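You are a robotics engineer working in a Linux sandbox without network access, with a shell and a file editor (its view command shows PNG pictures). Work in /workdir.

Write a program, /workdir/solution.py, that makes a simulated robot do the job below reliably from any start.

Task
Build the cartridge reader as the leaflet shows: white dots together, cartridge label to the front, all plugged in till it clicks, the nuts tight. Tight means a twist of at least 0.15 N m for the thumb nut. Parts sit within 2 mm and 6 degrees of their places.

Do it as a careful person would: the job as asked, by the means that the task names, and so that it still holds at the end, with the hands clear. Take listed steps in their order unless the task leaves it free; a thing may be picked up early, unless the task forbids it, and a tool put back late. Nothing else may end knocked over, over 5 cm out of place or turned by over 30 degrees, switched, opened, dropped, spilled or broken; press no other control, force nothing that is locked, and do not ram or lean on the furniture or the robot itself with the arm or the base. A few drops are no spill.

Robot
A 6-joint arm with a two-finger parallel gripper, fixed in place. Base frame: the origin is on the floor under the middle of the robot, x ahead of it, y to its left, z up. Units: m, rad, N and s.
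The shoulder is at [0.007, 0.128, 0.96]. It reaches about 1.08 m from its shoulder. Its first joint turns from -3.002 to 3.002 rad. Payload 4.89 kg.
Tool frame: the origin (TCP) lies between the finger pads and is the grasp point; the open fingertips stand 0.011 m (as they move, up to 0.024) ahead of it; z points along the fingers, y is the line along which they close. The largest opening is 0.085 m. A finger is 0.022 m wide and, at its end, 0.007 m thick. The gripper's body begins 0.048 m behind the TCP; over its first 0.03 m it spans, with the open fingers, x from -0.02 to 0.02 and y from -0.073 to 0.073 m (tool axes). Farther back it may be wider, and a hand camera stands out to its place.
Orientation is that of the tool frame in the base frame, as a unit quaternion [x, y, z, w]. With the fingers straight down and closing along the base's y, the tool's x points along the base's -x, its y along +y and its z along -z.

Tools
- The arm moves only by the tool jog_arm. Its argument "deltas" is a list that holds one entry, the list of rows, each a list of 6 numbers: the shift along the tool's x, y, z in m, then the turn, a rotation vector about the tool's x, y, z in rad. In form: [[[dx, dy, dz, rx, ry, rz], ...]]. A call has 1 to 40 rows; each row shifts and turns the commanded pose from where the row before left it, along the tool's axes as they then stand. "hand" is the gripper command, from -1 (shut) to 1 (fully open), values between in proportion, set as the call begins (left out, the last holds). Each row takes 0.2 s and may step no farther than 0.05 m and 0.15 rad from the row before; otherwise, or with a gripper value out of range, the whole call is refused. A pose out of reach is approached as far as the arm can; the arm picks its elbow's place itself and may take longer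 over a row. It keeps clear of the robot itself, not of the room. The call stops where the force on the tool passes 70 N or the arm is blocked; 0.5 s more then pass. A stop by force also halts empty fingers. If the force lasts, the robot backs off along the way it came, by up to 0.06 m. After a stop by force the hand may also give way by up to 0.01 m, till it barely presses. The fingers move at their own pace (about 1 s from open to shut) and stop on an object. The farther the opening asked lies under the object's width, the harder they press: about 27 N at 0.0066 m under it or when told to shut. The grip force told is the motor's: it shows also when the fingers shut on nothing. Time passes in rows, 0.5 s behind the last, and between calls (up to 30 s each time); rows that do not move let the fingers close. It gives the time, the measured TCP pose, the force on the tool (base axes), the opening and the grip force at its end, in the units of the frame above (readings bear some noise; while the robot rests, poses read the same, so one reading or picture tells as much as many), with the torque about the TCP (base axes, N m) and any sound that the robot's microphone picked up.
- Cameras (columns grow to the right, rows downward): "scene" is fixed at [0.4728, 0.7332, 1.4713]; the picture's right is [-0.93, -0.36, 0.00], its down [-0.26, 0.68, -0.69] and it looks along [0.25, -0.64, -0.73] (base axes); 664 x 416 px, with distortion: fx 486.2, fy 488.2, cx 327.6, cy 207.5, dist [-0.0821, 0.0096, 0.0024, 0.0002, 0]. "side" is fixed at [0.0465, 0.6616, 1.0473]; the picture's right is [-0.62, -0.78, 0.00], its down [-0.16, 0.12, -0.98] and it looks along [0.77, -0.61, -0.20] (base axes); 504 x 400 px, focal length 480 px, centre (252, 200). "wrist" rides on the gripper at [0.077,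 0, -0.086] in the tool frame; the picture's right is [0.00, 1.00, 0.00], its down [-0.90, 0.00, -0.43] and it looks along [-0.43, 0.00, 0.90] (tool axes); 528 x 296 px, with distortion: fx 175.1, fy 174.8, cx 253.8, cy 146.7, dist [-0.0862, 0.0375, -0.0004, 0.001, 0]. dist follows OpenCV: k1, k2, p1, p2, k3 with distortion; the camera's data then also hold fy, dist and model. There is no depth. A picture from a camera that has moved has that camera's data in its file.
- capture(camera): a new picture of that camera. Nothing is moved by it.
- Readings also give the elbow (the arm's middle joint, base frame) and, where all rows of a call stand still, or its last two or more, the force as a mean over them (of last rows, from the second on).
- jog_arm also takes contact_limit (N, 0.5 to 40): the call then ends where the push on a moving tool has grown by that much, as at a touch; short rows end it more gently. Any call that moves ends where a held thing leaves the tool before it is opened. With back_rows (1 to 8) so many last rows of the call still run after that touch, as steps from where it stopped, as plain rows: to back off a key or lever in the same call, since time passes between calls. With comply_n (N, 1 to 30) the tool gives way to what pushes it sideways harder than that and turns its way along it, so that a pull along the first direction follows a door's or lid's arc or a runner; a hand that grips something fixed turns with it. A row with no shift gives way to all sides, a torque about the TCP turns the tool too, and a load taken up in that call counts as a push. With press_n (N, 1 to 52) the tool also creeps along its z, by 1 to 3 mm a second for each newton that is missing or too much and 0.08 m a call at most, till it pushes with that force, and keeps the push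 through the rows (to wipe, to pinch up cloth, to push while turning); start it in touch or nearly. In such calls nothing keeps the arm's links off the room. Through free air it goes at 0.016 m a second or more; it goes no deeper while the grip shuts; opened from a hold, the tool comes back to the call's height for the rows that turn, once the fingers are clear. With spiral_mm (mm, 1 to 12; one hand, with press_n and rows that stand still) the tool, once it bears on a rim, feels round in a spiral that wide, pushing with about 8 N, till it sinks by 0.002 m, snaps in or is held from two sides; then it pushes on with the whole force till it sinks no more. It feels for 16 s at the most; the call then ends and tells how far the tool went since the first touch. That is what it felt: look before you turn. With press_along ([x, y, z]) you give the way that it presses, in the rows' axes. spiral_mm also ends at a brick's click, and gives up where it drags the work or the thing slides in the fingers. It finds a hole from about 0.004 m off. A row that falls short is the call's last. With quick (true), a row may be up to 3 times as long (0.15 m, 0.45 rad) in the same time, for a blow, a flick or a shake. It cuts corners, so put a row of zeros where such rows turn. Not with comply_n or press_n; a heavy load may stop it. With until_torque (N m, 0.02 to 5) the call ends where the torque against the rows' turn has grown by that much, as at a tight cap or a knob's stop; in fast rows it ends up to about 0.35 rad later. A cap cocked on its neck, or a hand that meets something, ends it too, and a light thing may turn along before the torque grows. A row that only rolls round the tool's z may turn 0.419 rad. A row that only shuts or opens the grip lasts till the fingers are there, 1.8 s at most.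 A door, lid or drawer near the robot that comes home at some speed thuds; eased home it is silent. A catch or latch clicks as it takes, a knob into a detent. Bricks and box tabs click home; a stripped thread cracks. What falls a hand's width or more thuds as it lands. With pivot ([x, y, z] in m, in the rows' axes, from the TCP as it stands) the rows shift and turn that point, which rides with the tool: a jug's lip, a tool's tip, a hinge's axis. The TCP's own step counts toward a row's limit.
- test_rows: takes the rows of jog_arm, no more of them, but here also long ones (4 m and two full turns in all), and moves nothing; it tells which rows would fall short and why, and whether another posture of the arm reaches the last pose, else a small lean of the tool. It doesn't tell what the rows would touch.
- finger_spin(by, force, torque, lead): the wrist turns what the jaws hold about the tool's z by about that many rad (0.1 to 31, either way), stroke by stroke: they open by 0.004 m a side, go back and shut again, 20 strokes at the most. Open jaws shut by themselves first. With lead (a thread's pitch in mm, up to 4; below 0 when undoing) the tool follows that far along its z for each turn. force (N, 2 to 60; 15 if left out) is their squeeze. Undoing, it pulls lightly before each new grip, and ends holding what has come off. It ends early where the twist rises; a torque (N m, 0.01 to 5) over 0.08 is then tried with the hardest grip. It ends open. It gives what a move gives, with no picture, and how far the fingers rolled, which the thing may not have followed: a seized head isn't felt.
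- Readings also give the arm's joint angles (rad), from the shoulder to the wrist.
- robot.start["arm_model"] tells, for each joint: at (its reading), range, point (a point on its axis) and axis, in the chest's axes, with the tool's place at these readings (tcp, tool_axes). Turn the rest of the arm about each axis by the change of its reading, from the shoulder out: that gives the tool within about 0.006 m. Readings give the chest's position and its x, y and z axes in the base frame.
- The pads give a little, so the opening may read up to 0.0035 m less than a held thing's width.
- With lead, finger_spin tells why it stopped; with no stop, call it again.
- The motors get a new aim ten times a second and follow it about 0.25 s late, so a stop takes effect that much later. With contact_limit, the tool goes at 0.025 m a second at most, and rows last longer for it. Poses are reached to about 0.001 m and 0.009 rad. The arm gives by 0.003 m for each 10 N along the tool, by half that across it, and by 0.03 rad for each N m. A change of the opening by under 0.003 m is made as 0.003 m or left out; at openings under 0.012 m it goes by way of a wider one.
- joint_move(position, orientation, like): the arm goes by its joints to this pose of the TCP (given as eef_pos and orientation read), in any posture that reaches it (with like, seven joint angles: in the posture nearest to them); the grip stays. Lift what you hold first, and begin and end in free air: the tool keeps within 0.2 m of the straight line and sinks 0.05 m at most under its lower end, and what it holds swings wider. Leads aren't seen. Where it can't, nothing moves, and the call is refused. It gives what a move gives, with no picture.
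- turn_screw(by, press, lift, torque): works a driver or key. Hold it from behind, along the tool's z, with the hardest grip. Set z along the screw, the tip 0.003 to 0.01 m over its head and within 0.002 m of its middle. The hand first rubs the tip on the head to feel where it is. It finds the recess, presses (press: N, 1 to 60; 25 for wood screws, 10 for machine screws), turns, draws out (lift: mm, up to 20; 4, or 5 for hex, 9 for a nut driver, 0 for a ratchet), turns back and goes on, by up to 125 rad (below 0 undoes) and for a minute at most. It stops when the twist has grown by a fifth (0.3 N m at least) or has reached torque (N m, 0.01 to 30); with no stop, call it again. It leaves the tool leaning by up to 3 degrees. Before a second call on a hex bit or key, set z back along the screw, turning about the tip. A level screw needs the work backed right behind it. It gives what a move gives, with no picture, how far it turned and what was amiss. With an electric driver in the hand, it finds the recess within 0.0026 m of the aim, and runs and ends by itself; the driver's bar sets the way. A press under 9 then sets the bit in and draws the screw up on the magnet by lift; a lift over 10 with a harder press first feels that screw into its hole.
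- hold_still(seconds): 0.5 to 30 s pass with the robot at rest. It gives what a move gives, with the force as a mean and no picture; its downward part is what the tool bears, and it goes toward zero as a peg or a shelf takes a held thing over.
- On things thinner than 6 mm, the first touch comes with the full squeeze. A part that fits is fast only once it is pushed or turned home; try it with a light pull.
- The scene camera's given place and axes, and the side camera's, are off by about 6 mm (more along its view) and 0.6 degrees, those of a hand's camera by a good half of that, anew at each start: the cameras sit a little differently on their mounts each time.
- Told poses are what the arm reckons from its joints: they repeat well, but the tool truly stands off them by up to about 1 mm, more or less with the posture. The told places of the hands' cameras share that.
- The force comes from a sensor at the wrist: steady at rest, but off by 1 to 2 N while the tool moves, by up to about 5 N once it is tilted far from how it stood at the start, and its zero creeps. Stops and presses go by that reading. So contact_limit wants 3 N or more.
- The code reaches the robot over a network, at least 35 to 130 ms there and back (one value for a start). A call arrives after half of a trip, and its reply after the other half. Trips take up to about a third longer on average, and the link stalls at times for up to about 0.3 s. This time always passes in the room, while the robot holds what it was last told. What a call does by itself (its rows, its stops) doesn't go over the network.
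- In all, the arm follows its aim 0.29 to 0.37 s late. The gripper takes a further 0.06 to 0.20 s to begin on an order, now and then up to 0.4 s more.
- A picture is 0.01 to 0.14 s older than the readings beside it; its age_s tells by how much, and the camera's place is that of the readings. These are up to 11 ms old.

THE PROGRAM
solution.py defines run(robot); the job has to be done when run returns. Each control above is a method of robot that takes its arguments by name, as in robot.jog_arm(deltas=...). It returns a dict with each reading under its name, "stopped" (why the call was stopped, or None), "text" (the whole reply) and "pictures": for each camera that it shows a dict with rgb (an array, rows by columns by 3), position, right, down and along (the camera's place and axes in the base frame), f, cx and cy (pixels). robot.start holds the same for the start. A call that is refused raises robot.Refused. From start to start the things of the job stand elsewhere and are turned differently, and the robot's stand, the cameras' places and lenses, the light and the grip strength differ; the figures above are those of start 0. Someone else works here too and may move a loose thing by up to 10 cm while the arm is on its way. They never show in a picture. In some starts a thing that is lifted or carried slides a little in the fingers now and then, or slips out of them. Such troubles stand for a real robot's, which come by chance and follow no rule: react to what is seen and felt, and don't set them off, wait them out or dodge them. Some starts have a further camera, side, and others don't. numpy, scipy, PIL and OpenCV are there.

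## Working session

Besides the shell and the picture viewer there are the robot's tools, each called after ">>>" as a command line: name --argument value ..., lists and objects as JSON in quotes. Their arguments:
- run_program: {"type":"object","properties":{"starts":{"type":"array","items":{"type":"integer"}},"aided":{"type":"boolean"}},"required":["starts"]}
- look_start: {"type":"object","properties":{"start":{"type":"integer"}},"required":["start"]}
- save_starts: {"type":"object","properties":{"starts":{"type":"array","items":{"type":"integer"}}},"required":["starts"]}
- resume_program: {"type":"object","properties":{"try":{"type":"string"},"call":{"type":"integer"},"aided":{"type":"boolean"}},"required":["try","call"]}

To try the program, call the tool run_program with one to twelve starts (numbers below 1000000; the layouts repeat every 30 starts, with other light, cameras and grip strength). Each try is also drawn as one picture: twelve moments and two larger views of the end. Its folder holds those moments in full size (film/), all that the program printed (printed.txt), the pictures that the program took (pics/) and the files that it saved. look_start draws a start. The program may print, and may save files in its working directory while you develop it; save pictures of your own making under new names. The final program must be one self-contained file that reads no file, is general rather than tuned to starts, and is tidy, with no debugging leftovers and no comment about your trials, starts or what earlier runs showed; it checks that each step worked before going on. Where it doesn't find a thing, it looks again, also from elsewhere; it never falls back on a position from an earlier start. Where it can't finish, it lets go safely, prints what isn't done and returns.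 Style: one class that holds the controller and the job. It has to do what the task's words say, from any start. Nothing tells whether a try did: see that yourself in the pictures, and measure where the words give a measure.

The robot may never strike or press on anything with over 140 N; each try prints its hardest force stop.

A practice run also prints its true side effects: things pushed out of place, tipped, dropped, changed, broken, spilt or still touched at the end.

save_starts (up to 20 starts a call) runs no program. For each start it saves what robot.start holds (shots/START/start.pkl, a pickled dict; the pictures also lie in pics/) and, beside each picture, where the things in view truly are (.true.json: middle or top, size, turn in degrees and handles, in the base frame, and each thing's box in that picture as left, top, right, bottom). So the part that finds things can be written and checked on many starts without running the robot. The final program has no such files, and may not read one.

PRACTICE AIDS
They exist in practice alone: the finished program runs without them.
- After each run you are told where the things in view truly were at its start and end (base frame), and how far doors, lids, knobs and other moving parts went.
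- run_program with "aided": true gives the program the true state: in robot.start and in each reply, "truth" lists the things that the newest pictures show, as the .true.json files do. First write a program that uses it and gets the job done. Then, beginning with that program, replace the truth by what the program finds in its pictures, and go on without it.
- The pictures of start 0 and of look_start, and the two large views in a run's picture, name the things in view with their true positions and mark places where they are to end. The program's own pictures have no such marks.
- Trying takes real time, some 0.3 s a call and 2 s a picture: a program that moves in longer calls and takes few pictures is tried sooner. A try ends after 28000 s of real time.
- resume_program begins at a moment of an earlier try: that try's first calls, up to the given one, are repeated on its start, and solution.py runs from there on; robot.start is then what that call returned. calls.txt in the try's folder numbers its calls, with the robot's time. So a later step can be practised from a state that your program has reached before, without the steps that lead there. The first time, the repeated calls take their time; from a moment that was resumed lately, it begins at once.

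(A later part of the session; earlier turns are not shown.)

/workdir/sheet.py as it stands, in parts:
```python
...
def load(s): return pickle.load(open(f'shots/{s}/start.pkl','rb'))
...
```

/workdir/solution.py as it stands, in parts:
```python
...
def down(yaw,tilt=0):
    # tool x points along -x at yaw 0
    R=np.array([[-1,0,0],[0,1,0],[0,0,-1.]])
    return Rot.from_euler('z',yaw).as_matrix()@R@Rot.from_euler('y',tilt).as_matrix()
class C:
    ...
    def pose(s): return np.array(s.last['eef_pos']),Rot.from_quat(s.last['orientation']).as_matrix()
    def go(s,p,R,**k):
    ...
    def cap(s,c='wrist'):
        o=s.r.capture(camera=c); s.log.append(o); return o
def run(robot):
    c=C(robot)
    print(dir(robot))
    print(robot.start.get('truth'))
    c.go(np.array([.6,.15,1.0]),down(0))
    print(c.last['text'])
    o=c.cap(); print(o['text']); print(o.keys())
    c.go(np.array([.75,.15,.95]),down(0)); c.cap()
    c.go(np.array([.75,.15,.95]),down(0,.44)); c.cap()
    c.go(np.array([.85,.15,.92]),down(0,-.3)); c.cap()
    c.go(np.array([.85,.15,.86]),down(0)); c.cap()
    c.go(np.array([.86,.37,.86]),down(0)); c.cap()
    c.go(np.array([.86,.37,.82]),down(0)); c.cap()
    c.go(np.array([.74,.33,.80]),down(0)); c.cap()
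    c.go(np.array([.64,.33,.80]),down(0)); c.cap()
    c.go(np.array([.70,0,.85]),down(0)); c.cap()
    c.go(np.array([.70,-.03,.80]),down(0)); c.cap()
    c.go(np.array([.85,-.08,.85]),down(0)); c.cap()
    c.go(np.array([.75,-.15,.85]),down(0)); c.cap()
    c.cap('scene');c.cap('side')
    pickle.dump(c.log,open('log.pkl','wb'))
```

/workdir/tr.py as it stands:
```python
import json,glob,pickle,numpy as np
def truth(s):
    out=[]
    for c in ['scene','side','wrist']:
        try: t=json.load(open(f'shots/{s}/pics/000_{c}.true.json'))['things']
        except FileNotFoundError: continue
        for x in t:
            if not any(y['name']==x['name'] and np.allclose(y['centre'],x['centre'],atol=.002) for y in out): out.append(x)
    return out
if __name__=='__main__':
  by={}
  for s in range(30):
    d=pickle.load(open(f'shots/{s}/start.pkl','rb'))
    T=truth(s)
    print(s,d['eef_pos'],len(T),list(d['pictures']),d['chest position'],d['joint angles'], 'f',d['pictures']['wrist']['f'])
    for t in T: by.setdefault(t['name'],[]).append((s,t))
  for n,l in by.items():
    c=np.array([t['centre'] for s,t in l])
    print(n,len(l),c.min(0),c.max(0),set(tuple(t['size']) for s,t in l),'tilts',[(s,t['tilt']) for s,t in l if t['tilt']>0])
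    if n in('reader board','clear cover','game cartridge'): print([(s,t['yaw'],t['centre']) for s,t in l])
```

View /workdir/runs/004_start0/film.png

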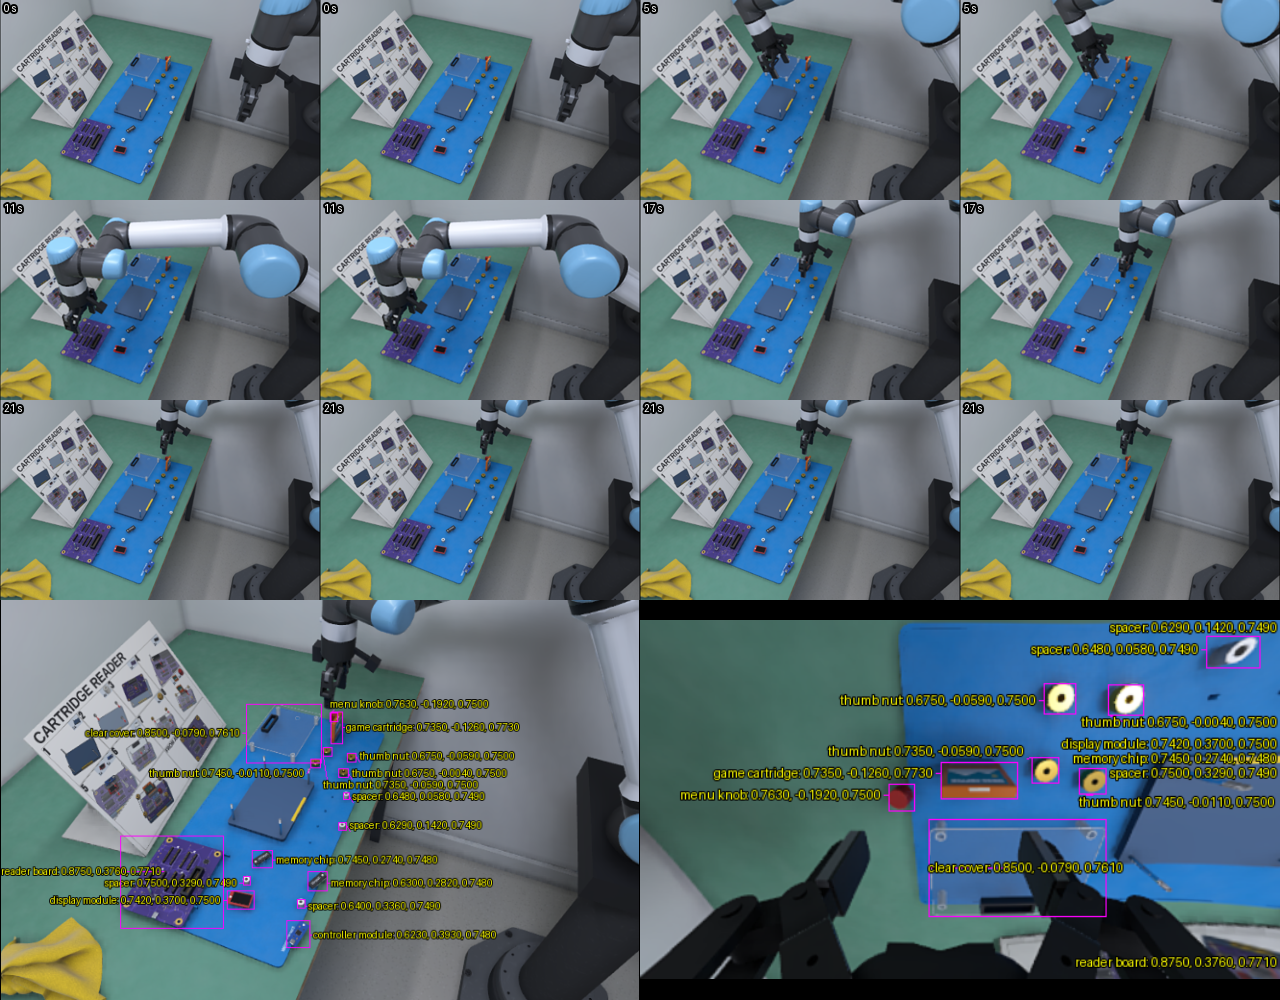

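View /workdir/runs/003_start7/pics/000_side.png

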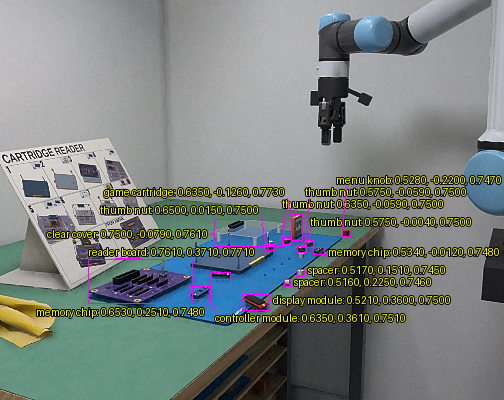

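```bash
cd /workdir; cat > mon.py <<'E'
import sys,cv2,numpy as np
def montage(files,out,cols=2,scale=1.5,rot=False):
    ims=[]
    for f in files:
        i=cv2.imread(f) if isinstance(f,str) else f
        if rot: i=np.ascontiguousarray(i[::-1,::-1])
        i=cv2.resize(i,None,fx=scale,fy=scale,interpolation=cv2.INTER_CUBIC)
        if isinstance(f,str): cv2.putText(i,f.split('/')[-1][:-4],(4,16),0,.5,(0,255,255),1)
        ims.append(i)
    h=max(i.shape[0] for i in ims); w=max(i.shape[1] for i in ims)
    ims=[cv2.copyMakeBorder(i,0,h-i.shape[0],0,w-i.shape[1],0) for i in ims]
    while len(ims)%cols: ims.append(np.zeros_like(ims[0]))
    cv2.imwrite(out,np.vstack([np.hstack(ims[k:k+cols]) for k in range(0,len(ims),cols)]))
if __name__=='__main__':
    montage(sys.argv[4:],sys.argv[1],int(sys.argv[2]),abs(float(sys.argv[3])),float(sys.argv[3])<0)
E
P=runs/004_start0/pics; python3 mon.py v/a.png 2 -1.6 $P/0{02,04,07,09,11,14}_wrist.png;  python3 mon.py v/b.png 2 -1.6 $P/0{16,18,20,23,25,27}_wrist.png
```

```text
(no output)
```

View /workdir/v/a.png

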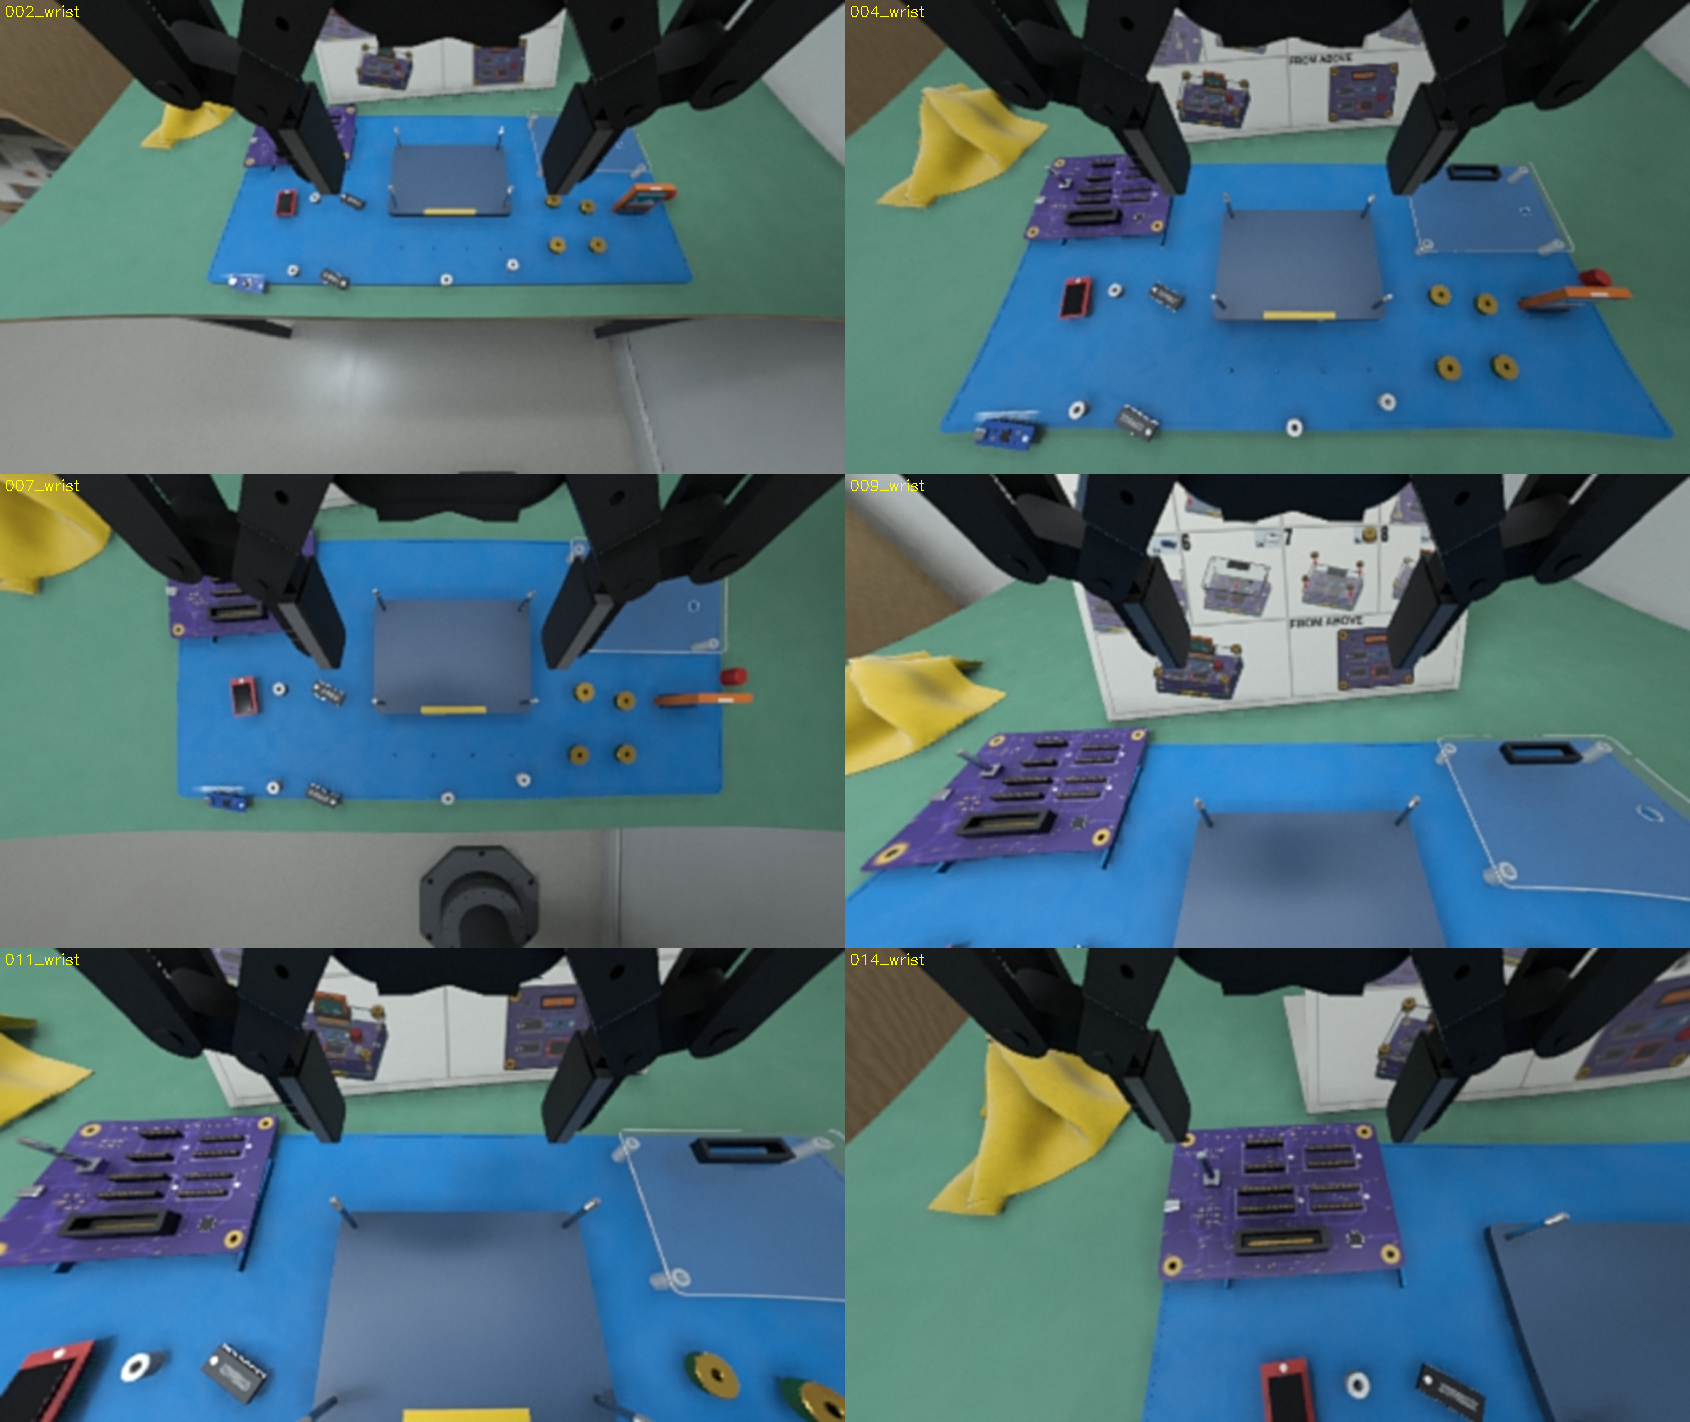

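View /workdir/v/b.png

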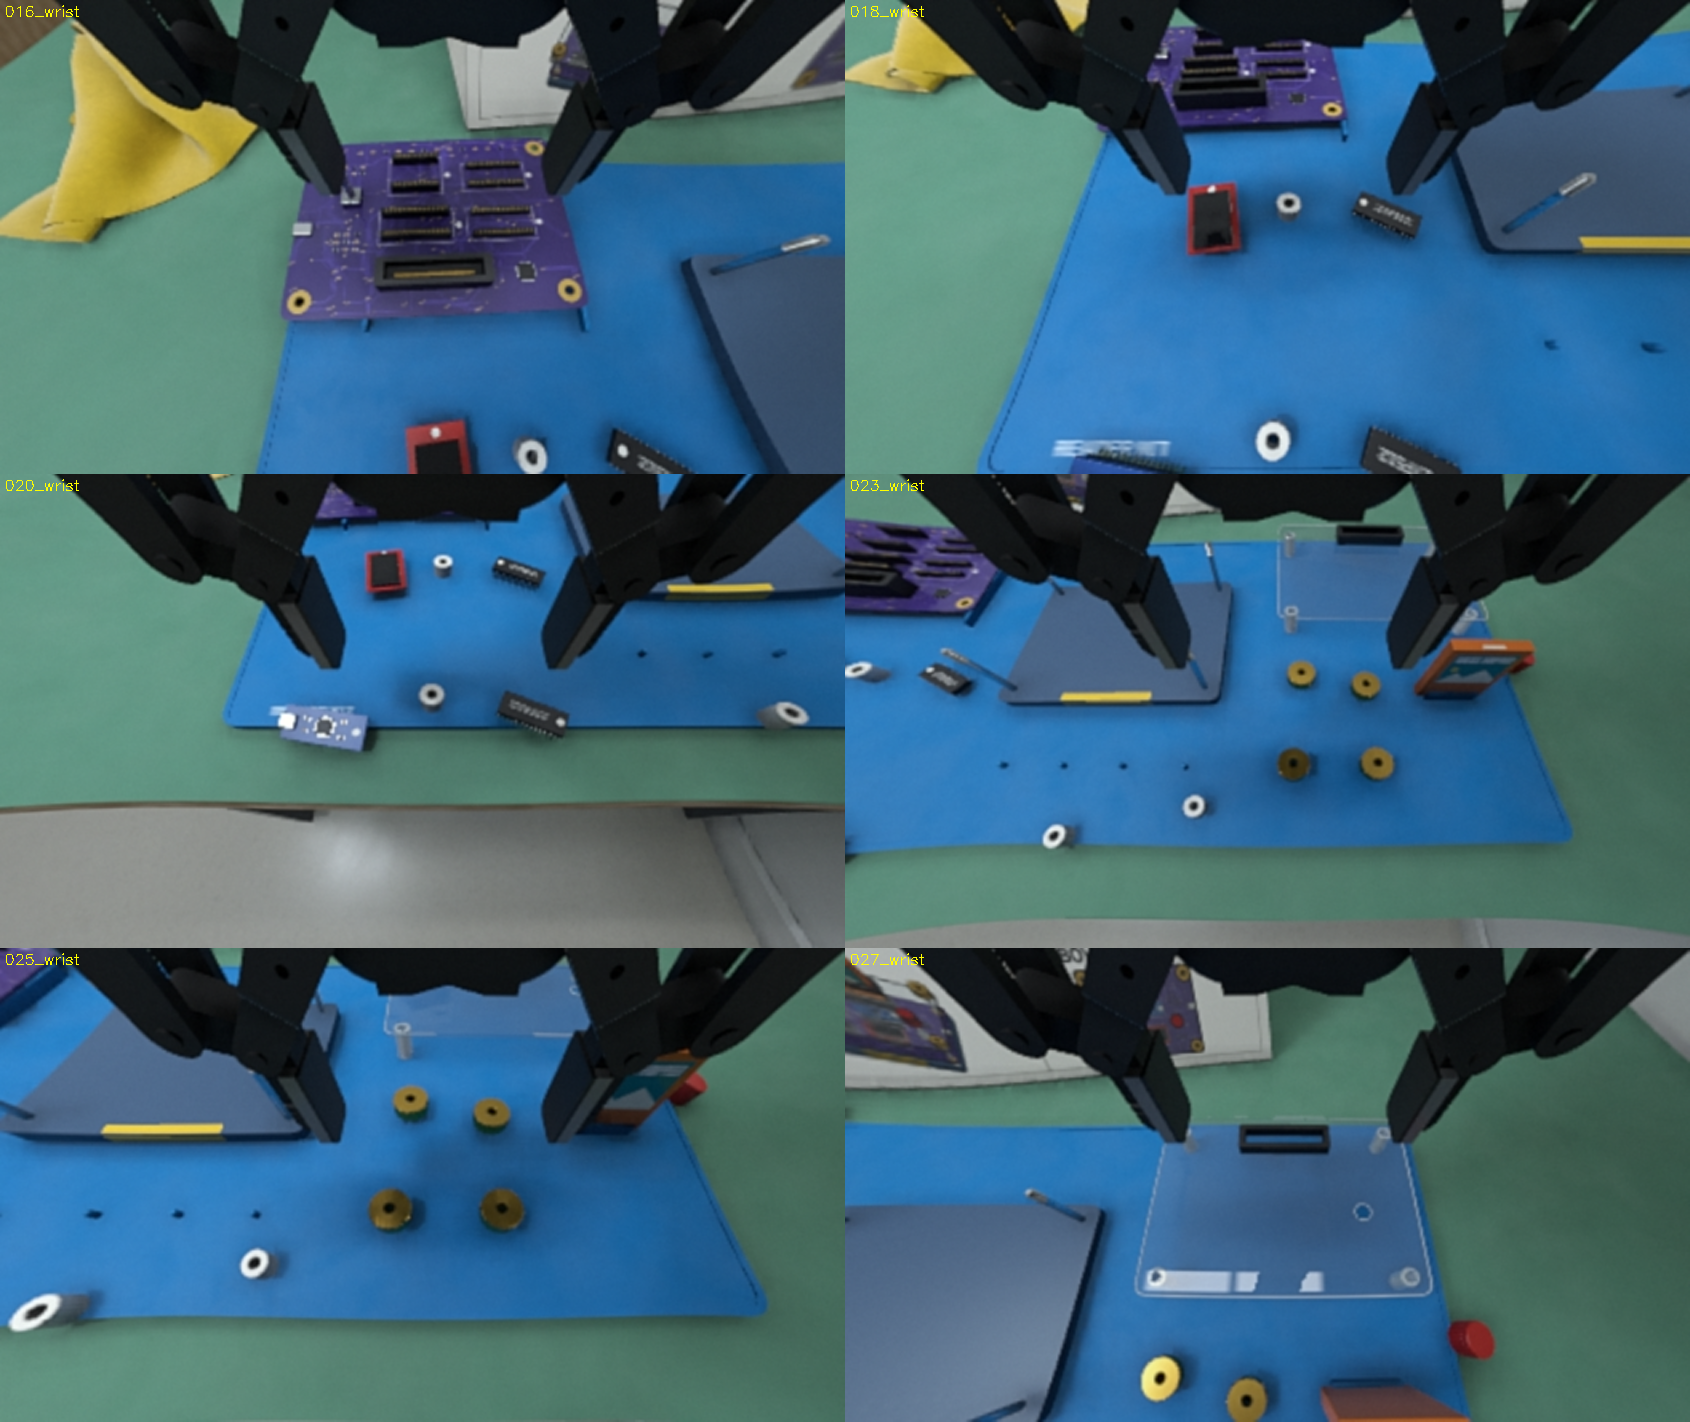

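```bash
cd /workdir; cat > cam.py <<'E'
import numpy as np,cv2,json
def camof(p):
    R=np.array([p['right'],p['down'],p['along']],float)
    U,_,V=np.linalg.svd(R); R=U@V
    K=np.array([[p['f'],0,p['cx']],[0,p.get('fy',p['f']),p['cy']],[0,0,1]])
    return np.array(p['position'],float),R,K,np.array(p.get('dist',[0]*5),float)
def proj(p,X):
    c,R,K,D=camof(p); X=np.asarray(X,float).reshape(-1,3)
    return cv2.projectPoints((X-c)@R.T,np.zeros(3),np.zeros(3),K,D)[0].reshape(-1,2)
def ray(p,uv):
    c,R,K,D=camof(p)
    n=cv2.undistortPointsIter(np.asarray(uv,float).reshape(-1,1,2),K,D,None,None,(3,50,1e-9)).reshape(-1,2)
    d=np.c_[n,np.ones(len(n))]@R
    return c,d/np.linalg.norm(d,axis=1,keepdims=True)
def onz(p,uv,z):
    c,d=ray(p,uv); return c+d*((z-c[2])/d[:,2])[:,None]
def tri(l):
    A=np.zeros((3,3));b=np.zeros(3)
    for p,uv in l:
        c,d=ray(p,uv); M=np.eye(3)-np.outer(d[0],d[0]); A+=M;b+=M@c
    return np.linalg.solve(A,b)
def pic(path):
    p=json.load(open(path[:-4]+'.json')); p['rgb']=cv2.imread(path)[...,::-1].copy(); return p
E
python3 -c "
from cam import *
s=pic('shots/0/pics/000_scene.png');d=pic('shots/0/pics/000_side.png')
for a,b in [((60,358),(168,88)),((386,53),(795,74)),((588,324),(950,490)),((376,665),(335,625))]:
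    print(tri([(s,np.array(a)/2.5),(d,np.array(b)/4+[0,100])]))
for a,b in [((685,408),(948,482)),((801,440),(1076,524)),((726,569),(822,578)),((600,532),(702,532))]:
    print(tri([(s,np.array(a)/2.5),(d,np.array(b)/4+[0,100])]))
"; python3 -c "import cv2,scipy,numpy;print(cv2.__version__,scipy.__version__,numpy.__version__)"; pip list 2>/dev/null; free -g
```

```text
[1.1202441  0.36935483 1.008606  ]
[ 1.17169255 -0.0499975   1.00660712]
[ 1.02559956 -0.07038693  0.74084788]
[0.97232324 0.35341639 0.74750922]
[0.85000225 0.06386374 0.79977254]
[0.74599935 0.0630067  0.79803488]
[0.7465269  0.21170259 0.7981532 ]
[0.85097134 0.21275819 0.79758806]
4.12.0 1.16.1 2.3.5
               total        used        free      shared  buff/cache   available
Mem:               3           0           3           0           0           3
Swap:              0           0           0
```

```bash
cd /workdir; python3 - <<'E'
s=open('solution.py').read()
s=s[:s.index('def run')]+'''def run(robot):
    c=C(robot)
    A=np.array([1.120,.369,1.008]);B=np.array([1.1717,-.05,1.007]);D=np.array([.972,.353,.745])
    u=B-A;v=D-A;n=np.cross(u,v);n/=np.linalg.norm(n)
    if n[0]<0:n=-n
    print(n)
    yaw=np.arctan2(n[1],n[0]); pitch=np.arcsin(-n[2])
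    R=down(yaw,-(np.pi/2-pitch-.444))
    c.go(np.array([.7,.2,1.0]),R)
    for vv,us in [(.3,[.13,.38,.62,.87]),(.55,[.87,.62,.38,.13]),(.8,[.25,.75])]:
        for uu in us:
            P=A+uu*u+(vv-.1)*v
            cam=P-n*.15
            p=cam-R@np.array([.077,0,-.086])
            p[2]=max(p[2],.83)
            c.go(p,R); c.cap()
    c.go(np.array([.7,.2,1.0]),R)
    pickle.dump(c.log,open('log.pkl','wb'))
'''
open('solution.py','w').write(s)
E
```

```text
(no output)
```

>>> run_program --starts '[0]'

```text
start 0: the program ran to its end; ended at 24 s after 22 calls; force stops 0; side effects: none; picture: runs/005_start0/film.png
truly, at the start (base frame, m): spacer middle [0.648, 0.058, 0.749], turned 158.0 degrees; spacer middle [0.75, 0.329, 0.749], turned -7.0 degrees; spacer middle [0.64, 0.336, 0.749], turned -124.0 degrees; spacer middle [0.629, 0.142, 0.749], turned -65.0 degrees; reader board middle [0.875, 0.376, 0.771], turned 93.0 degrees; clear cover middle [0.85, -0.079, 0.761], turned -90.0 degrees; memory chip middle [0.745, 0.274, 0.748], turned -118.0 degrees; memory chip middle [0.63, 0.282, 0.748], turned 67.0 degrees; controller module middle [0.623, 0.393, 0.748], turned 81.0 degrees; display module middle [0.742, 0.37, 0.75], turned -172.0 degrees; thumb nut middle [0.745, -0.011, 0.75], turned -73.0 degrees; thumb nut middle [0.735, -0.059, 0.75], turned -90.0 degrees; thumb nut middle [0.675, -0.004, 0.75], turned -90.0 degrees; thumb nut middle [0.675, -0.059, 0.75], turned -90.0 degrees; menu knob middle [0.763, -0.192, 0.75], turned -162.0 degrees; game cartridge middle [0.735, -0.126, 0.773], turned -90.0 degrees
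truly, at the end (base frame, m): spacer middle [0.648, 0.058, 0.749], turned 158.0 degrees; spacer middle [0.75, 0.329, 0.749], turned -7.0 degrees; spacer middle [0.64, 0.336, 0.749], turned -124.0 degrees; spacer middle [0.629, 0.142, 0.749], turned -65.0 degrees; reader board middle [0.875, 0.376, 0.771], turned 93.0 degrees; clear cover middle [0.85, -0.079, 0.761], turned -90.0 degrees; memory chip middle [0.745, 0.274, 0.748], turned -118.0 degrees; memory chip middle [0.63, 0.282, 0.748], turned 67.0 degrees; controller module middle [0.623, 0.393, 0.748], turned 81.0 degrees; display module middle [0.742, 0.37, 0.75], turned -172.0 degrees; thumb nut middle [0.745, -0.011, 0.75], turned -73.0 degrees; thumb nut middle [0.735, -0.059, 0.75], turned -90.0 degrees; thumb nut middle [0.675, -0.004, 0.75], turned -90.0 degrees; thumb nut middle [0.675, -0.059, 0.75], turned -90.0 degrees; menu knob middle [0.763, -0.192, 0.75], turned -162.0 degrees; game cartridge middle [0.735, -0.126, 0.773], turned -90.0 degrees
[ 0.86359924  0.10773416 -0.49253397]
[0.7 0.2 1. ] [0.7001, 0.1995, 0.9997] None []
[1.0791 0.3091 1.003 ] [1.0414, 0.2975, 1.0045] None []
[1.0921 0.2043 1.0027] [1.0455, 0.2868, 1.0045] None []
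[1.1045 0.1038 1.0025] [1.064, 0.221, 1.0032] None []
[ 1.1174e+00 -1.0000e-03  1.0022e+00] [1.0774, 0.1565, 1.0021] None []
[ 1.0804 -0.005   0.9365] [1.0808, -0.0049, 0.937] None []
[1.0675 0.0998 0.9367] [1.0682, 0.099, 0.9372] None []
[1.0551 0.2003 0.937 ] [1.0547, 0.2005, 0.9371] None []
[1.0421 0.3051 0.9372] [1.0424, 0.3051, 0.9369] None []
[1.0113 0.2508 0.8714] [1.0115, 0.2525, 0.8714] None []
[1.0372 0.0413 0.8709] [1.0361, 0.0412, 0.8709] None []
[0.7 0.2 1. ] [0.7001, 0.1984, 0.9999] None []
```

```bash
cd /workdir; P=runs/005_start0/pics; ls $P/*wrist.png; python3 - <<'E'
from cam import *
import glob
A=np.array([1.120,.369,1.008]);B=np.array([1.1717,-.05,1.007]);D=np.array([.972,.353,.745])
u=B-A;v=D-A
fs=sorted(glob.glob('runs/005_start0/pics/*wrist.png'))[1:]
from mon import montage
ims=[]
for f in fs:
    p=pic(f)
    ims.append(p['rgb'][::-1,::-1,::-1][20:296,110:440])
montage(ims[:4],'v/a.png',2,2.6);montage(ims[4:8],'v/b.png',2,2.6);montage(ims[8:],'v/c.png',2,2.8)
E
```

```text
runs/005_start0/pics/000_wrist.png
runs/005_start0/pics/004_wrist.png
runs/005_start0/pics/006_wrist.png
runs/005_start0/pics/008_wrist.png
runs/005_start0/pics/010_wrist.png
runs/005_start0/pics/013_wrist.png
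runs/005_start0/pics/015_wrist.png
runs/005_start0/pics/017_wrist.png
runs/005_start0/pics/019_wrist.png
runs/005_start0/pics/022_wrist.png
runs/005_start0/pics/024_wrist.png
```

View /workdir/v/a.png

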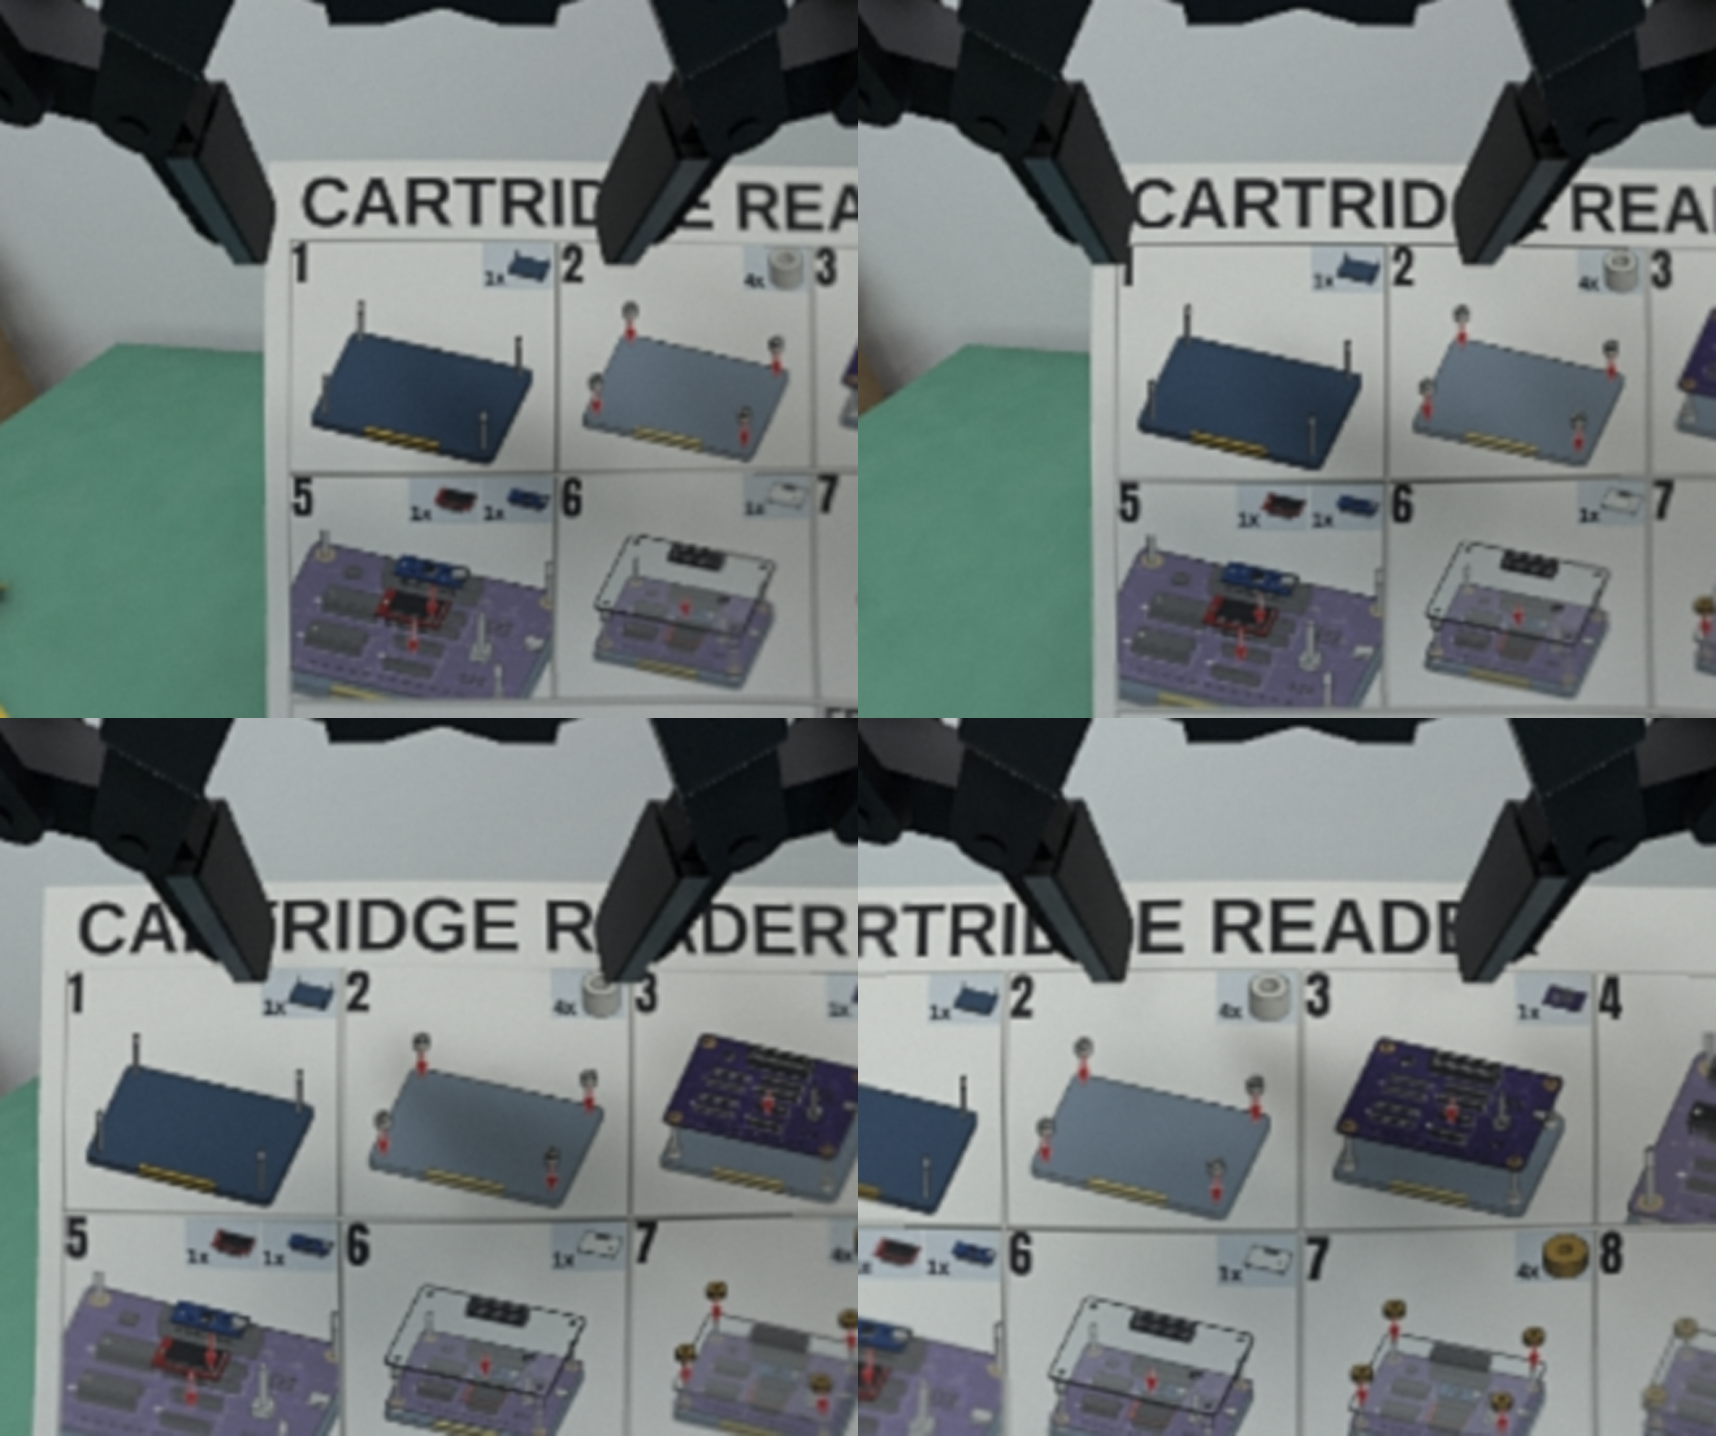

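View /workdir/v/b.png

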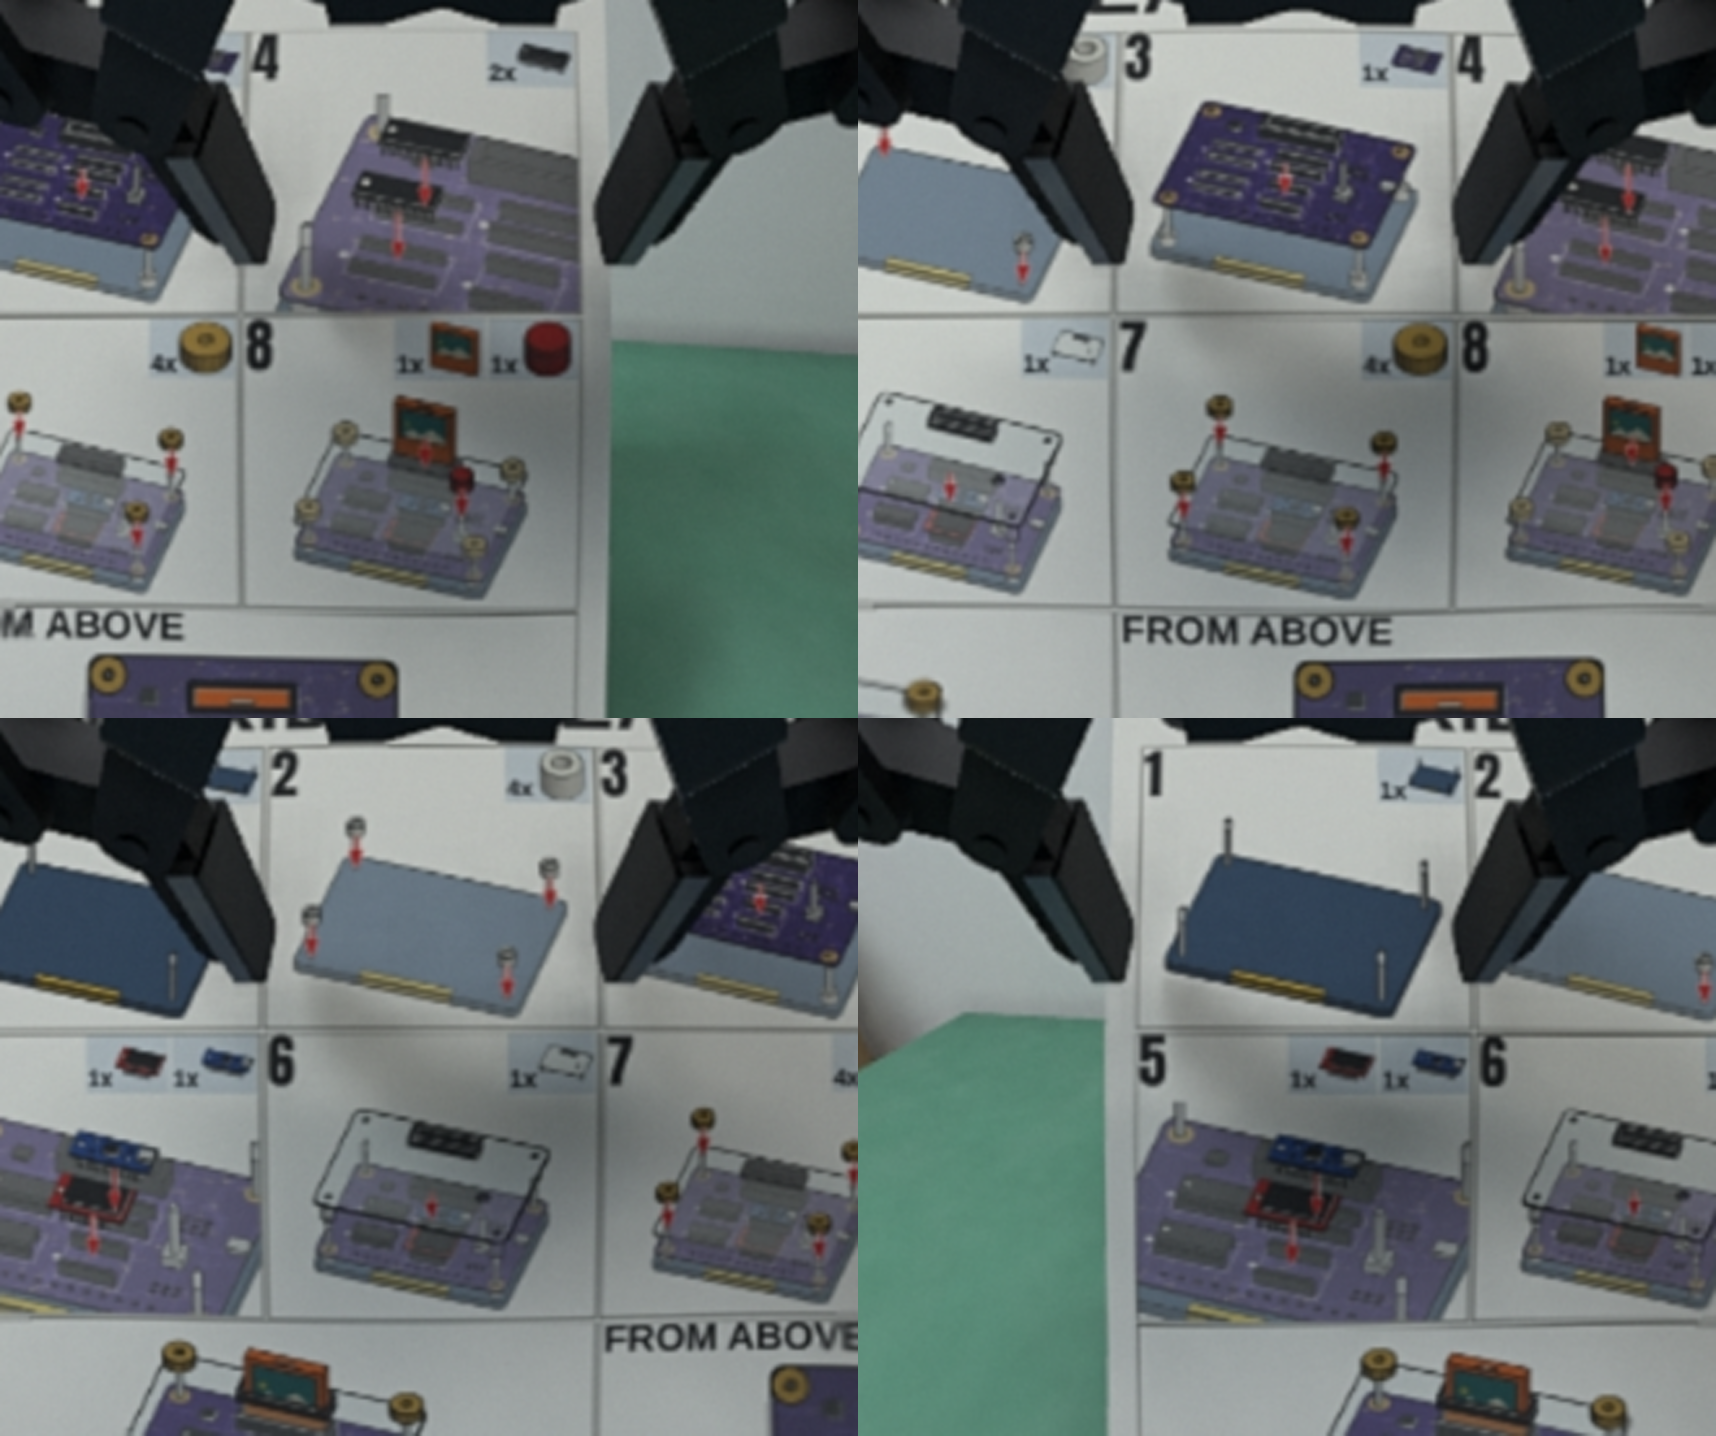

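View /workdir/v/c.png

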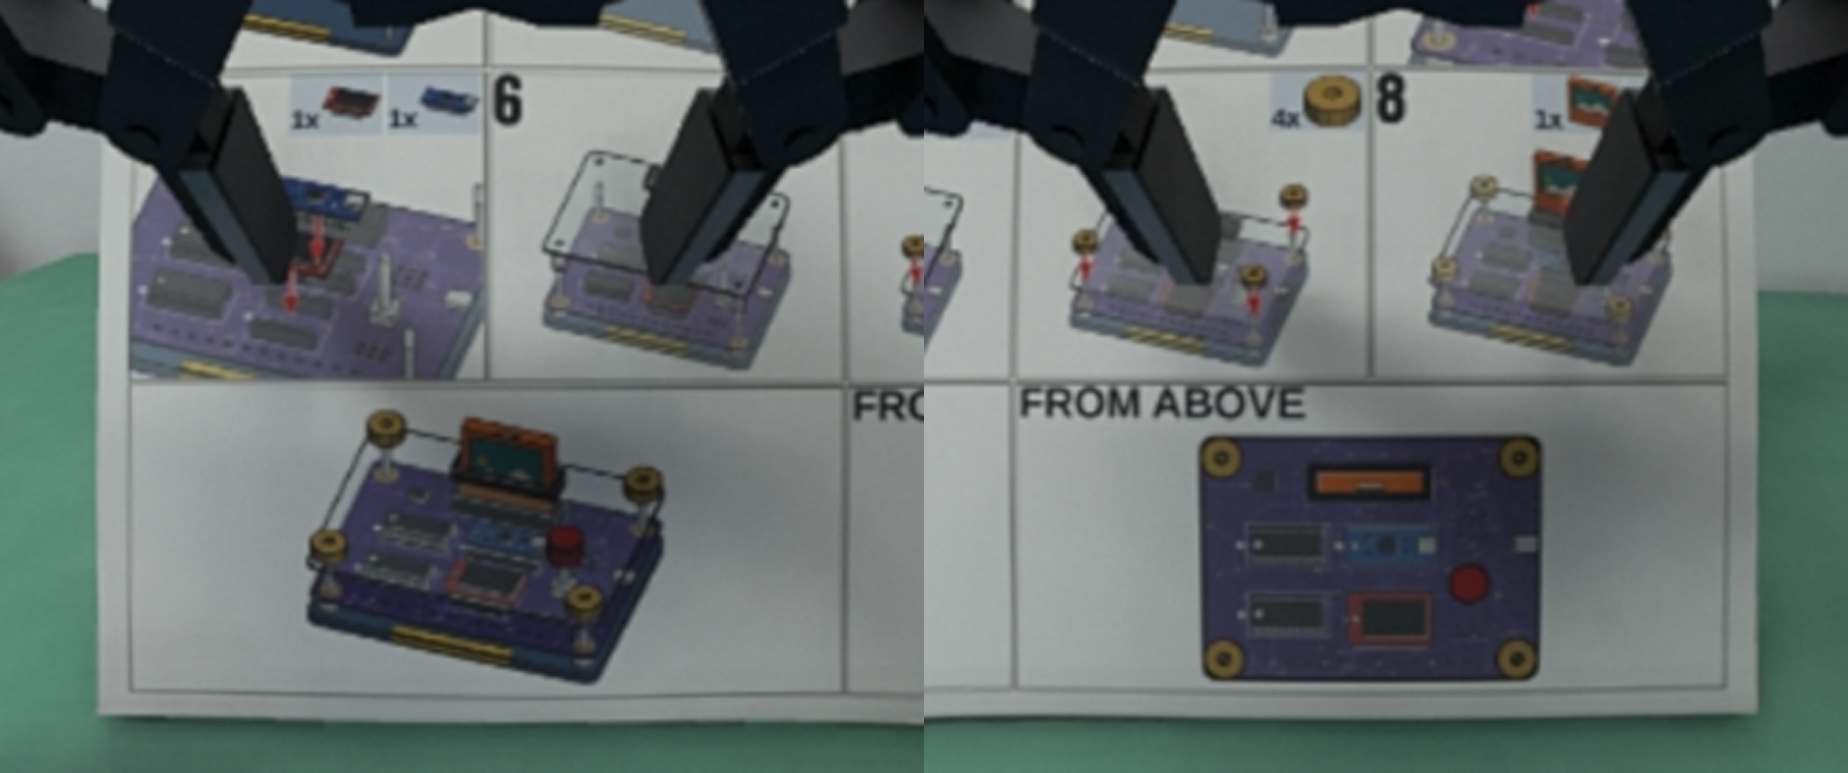

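```bash
cd /workdir
python3 - <<'E'
s=open('solution.py').read()
s=s[:s.index('def run')]+'''def run(robot):
    import time
    c=C(robot)
    c.go(np.array([.7,.14,.9]),down(0))
    def j(rows,**k):
        c.last=robot.jog_arm(deltas=[rows],**k)
        p,R=c.pose()
        print(np.round(np.sum(rows,0)*1000,2),c.last['time'],np.round(p*1000,1),c.last['orientation'],c.last['ft_force'],c.last['joint angles'])
    Z=[0]*6
    for i in range(3): j([Z])
    for i in range(6): j([[.0002,0,0,0,0,0]])
    for i in range(6): j([[-.0002,0,0,0,0,0]])
    for i in range(6): j([[0,.0002,0,0,0,0]])
    for i in range(6): j([[0,-.0002,0,0,0,0]])
    for i in range(3):
        j([[.02,0,0,0,0,0]]);j([[-.02,0,0,0,0,0]])
    for i in range(3):
        j([[0,.02,0,0,0,0]]);j([[0,-.02,0,0,0,0]])
    for i in range(3):
        j([[0,0,.02,0,0,0]]);j([[0,0,-.02,0,0,0]])
    for i in range(4): j([[0,0,0,0,0,.002]])
    for i in range(4): j([[0,0,0,0,0,-.002]])
    for i in range(4): j([[0,0,0,0.002,0,0]])
    for i in range(4): j([[0,0,0,-0.002,0,0]])
    j([[0,0,.02,0,0,0]]+[Z]*10)
    j([[0,0,-.02,0,0,0]]+[Z]*10)
    j([[0,0,.001,0,0,0]]*20)
    print(c.last['text'])
    o=c.cap(); print({k:v for k,v in o['pictures']['wrist'].items() if k!='rgb'})
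    print(robot.hold_still(seconds=2)['text'])
'''
open('solution.py','w').write(s)
E
```

```text
(no output)
```

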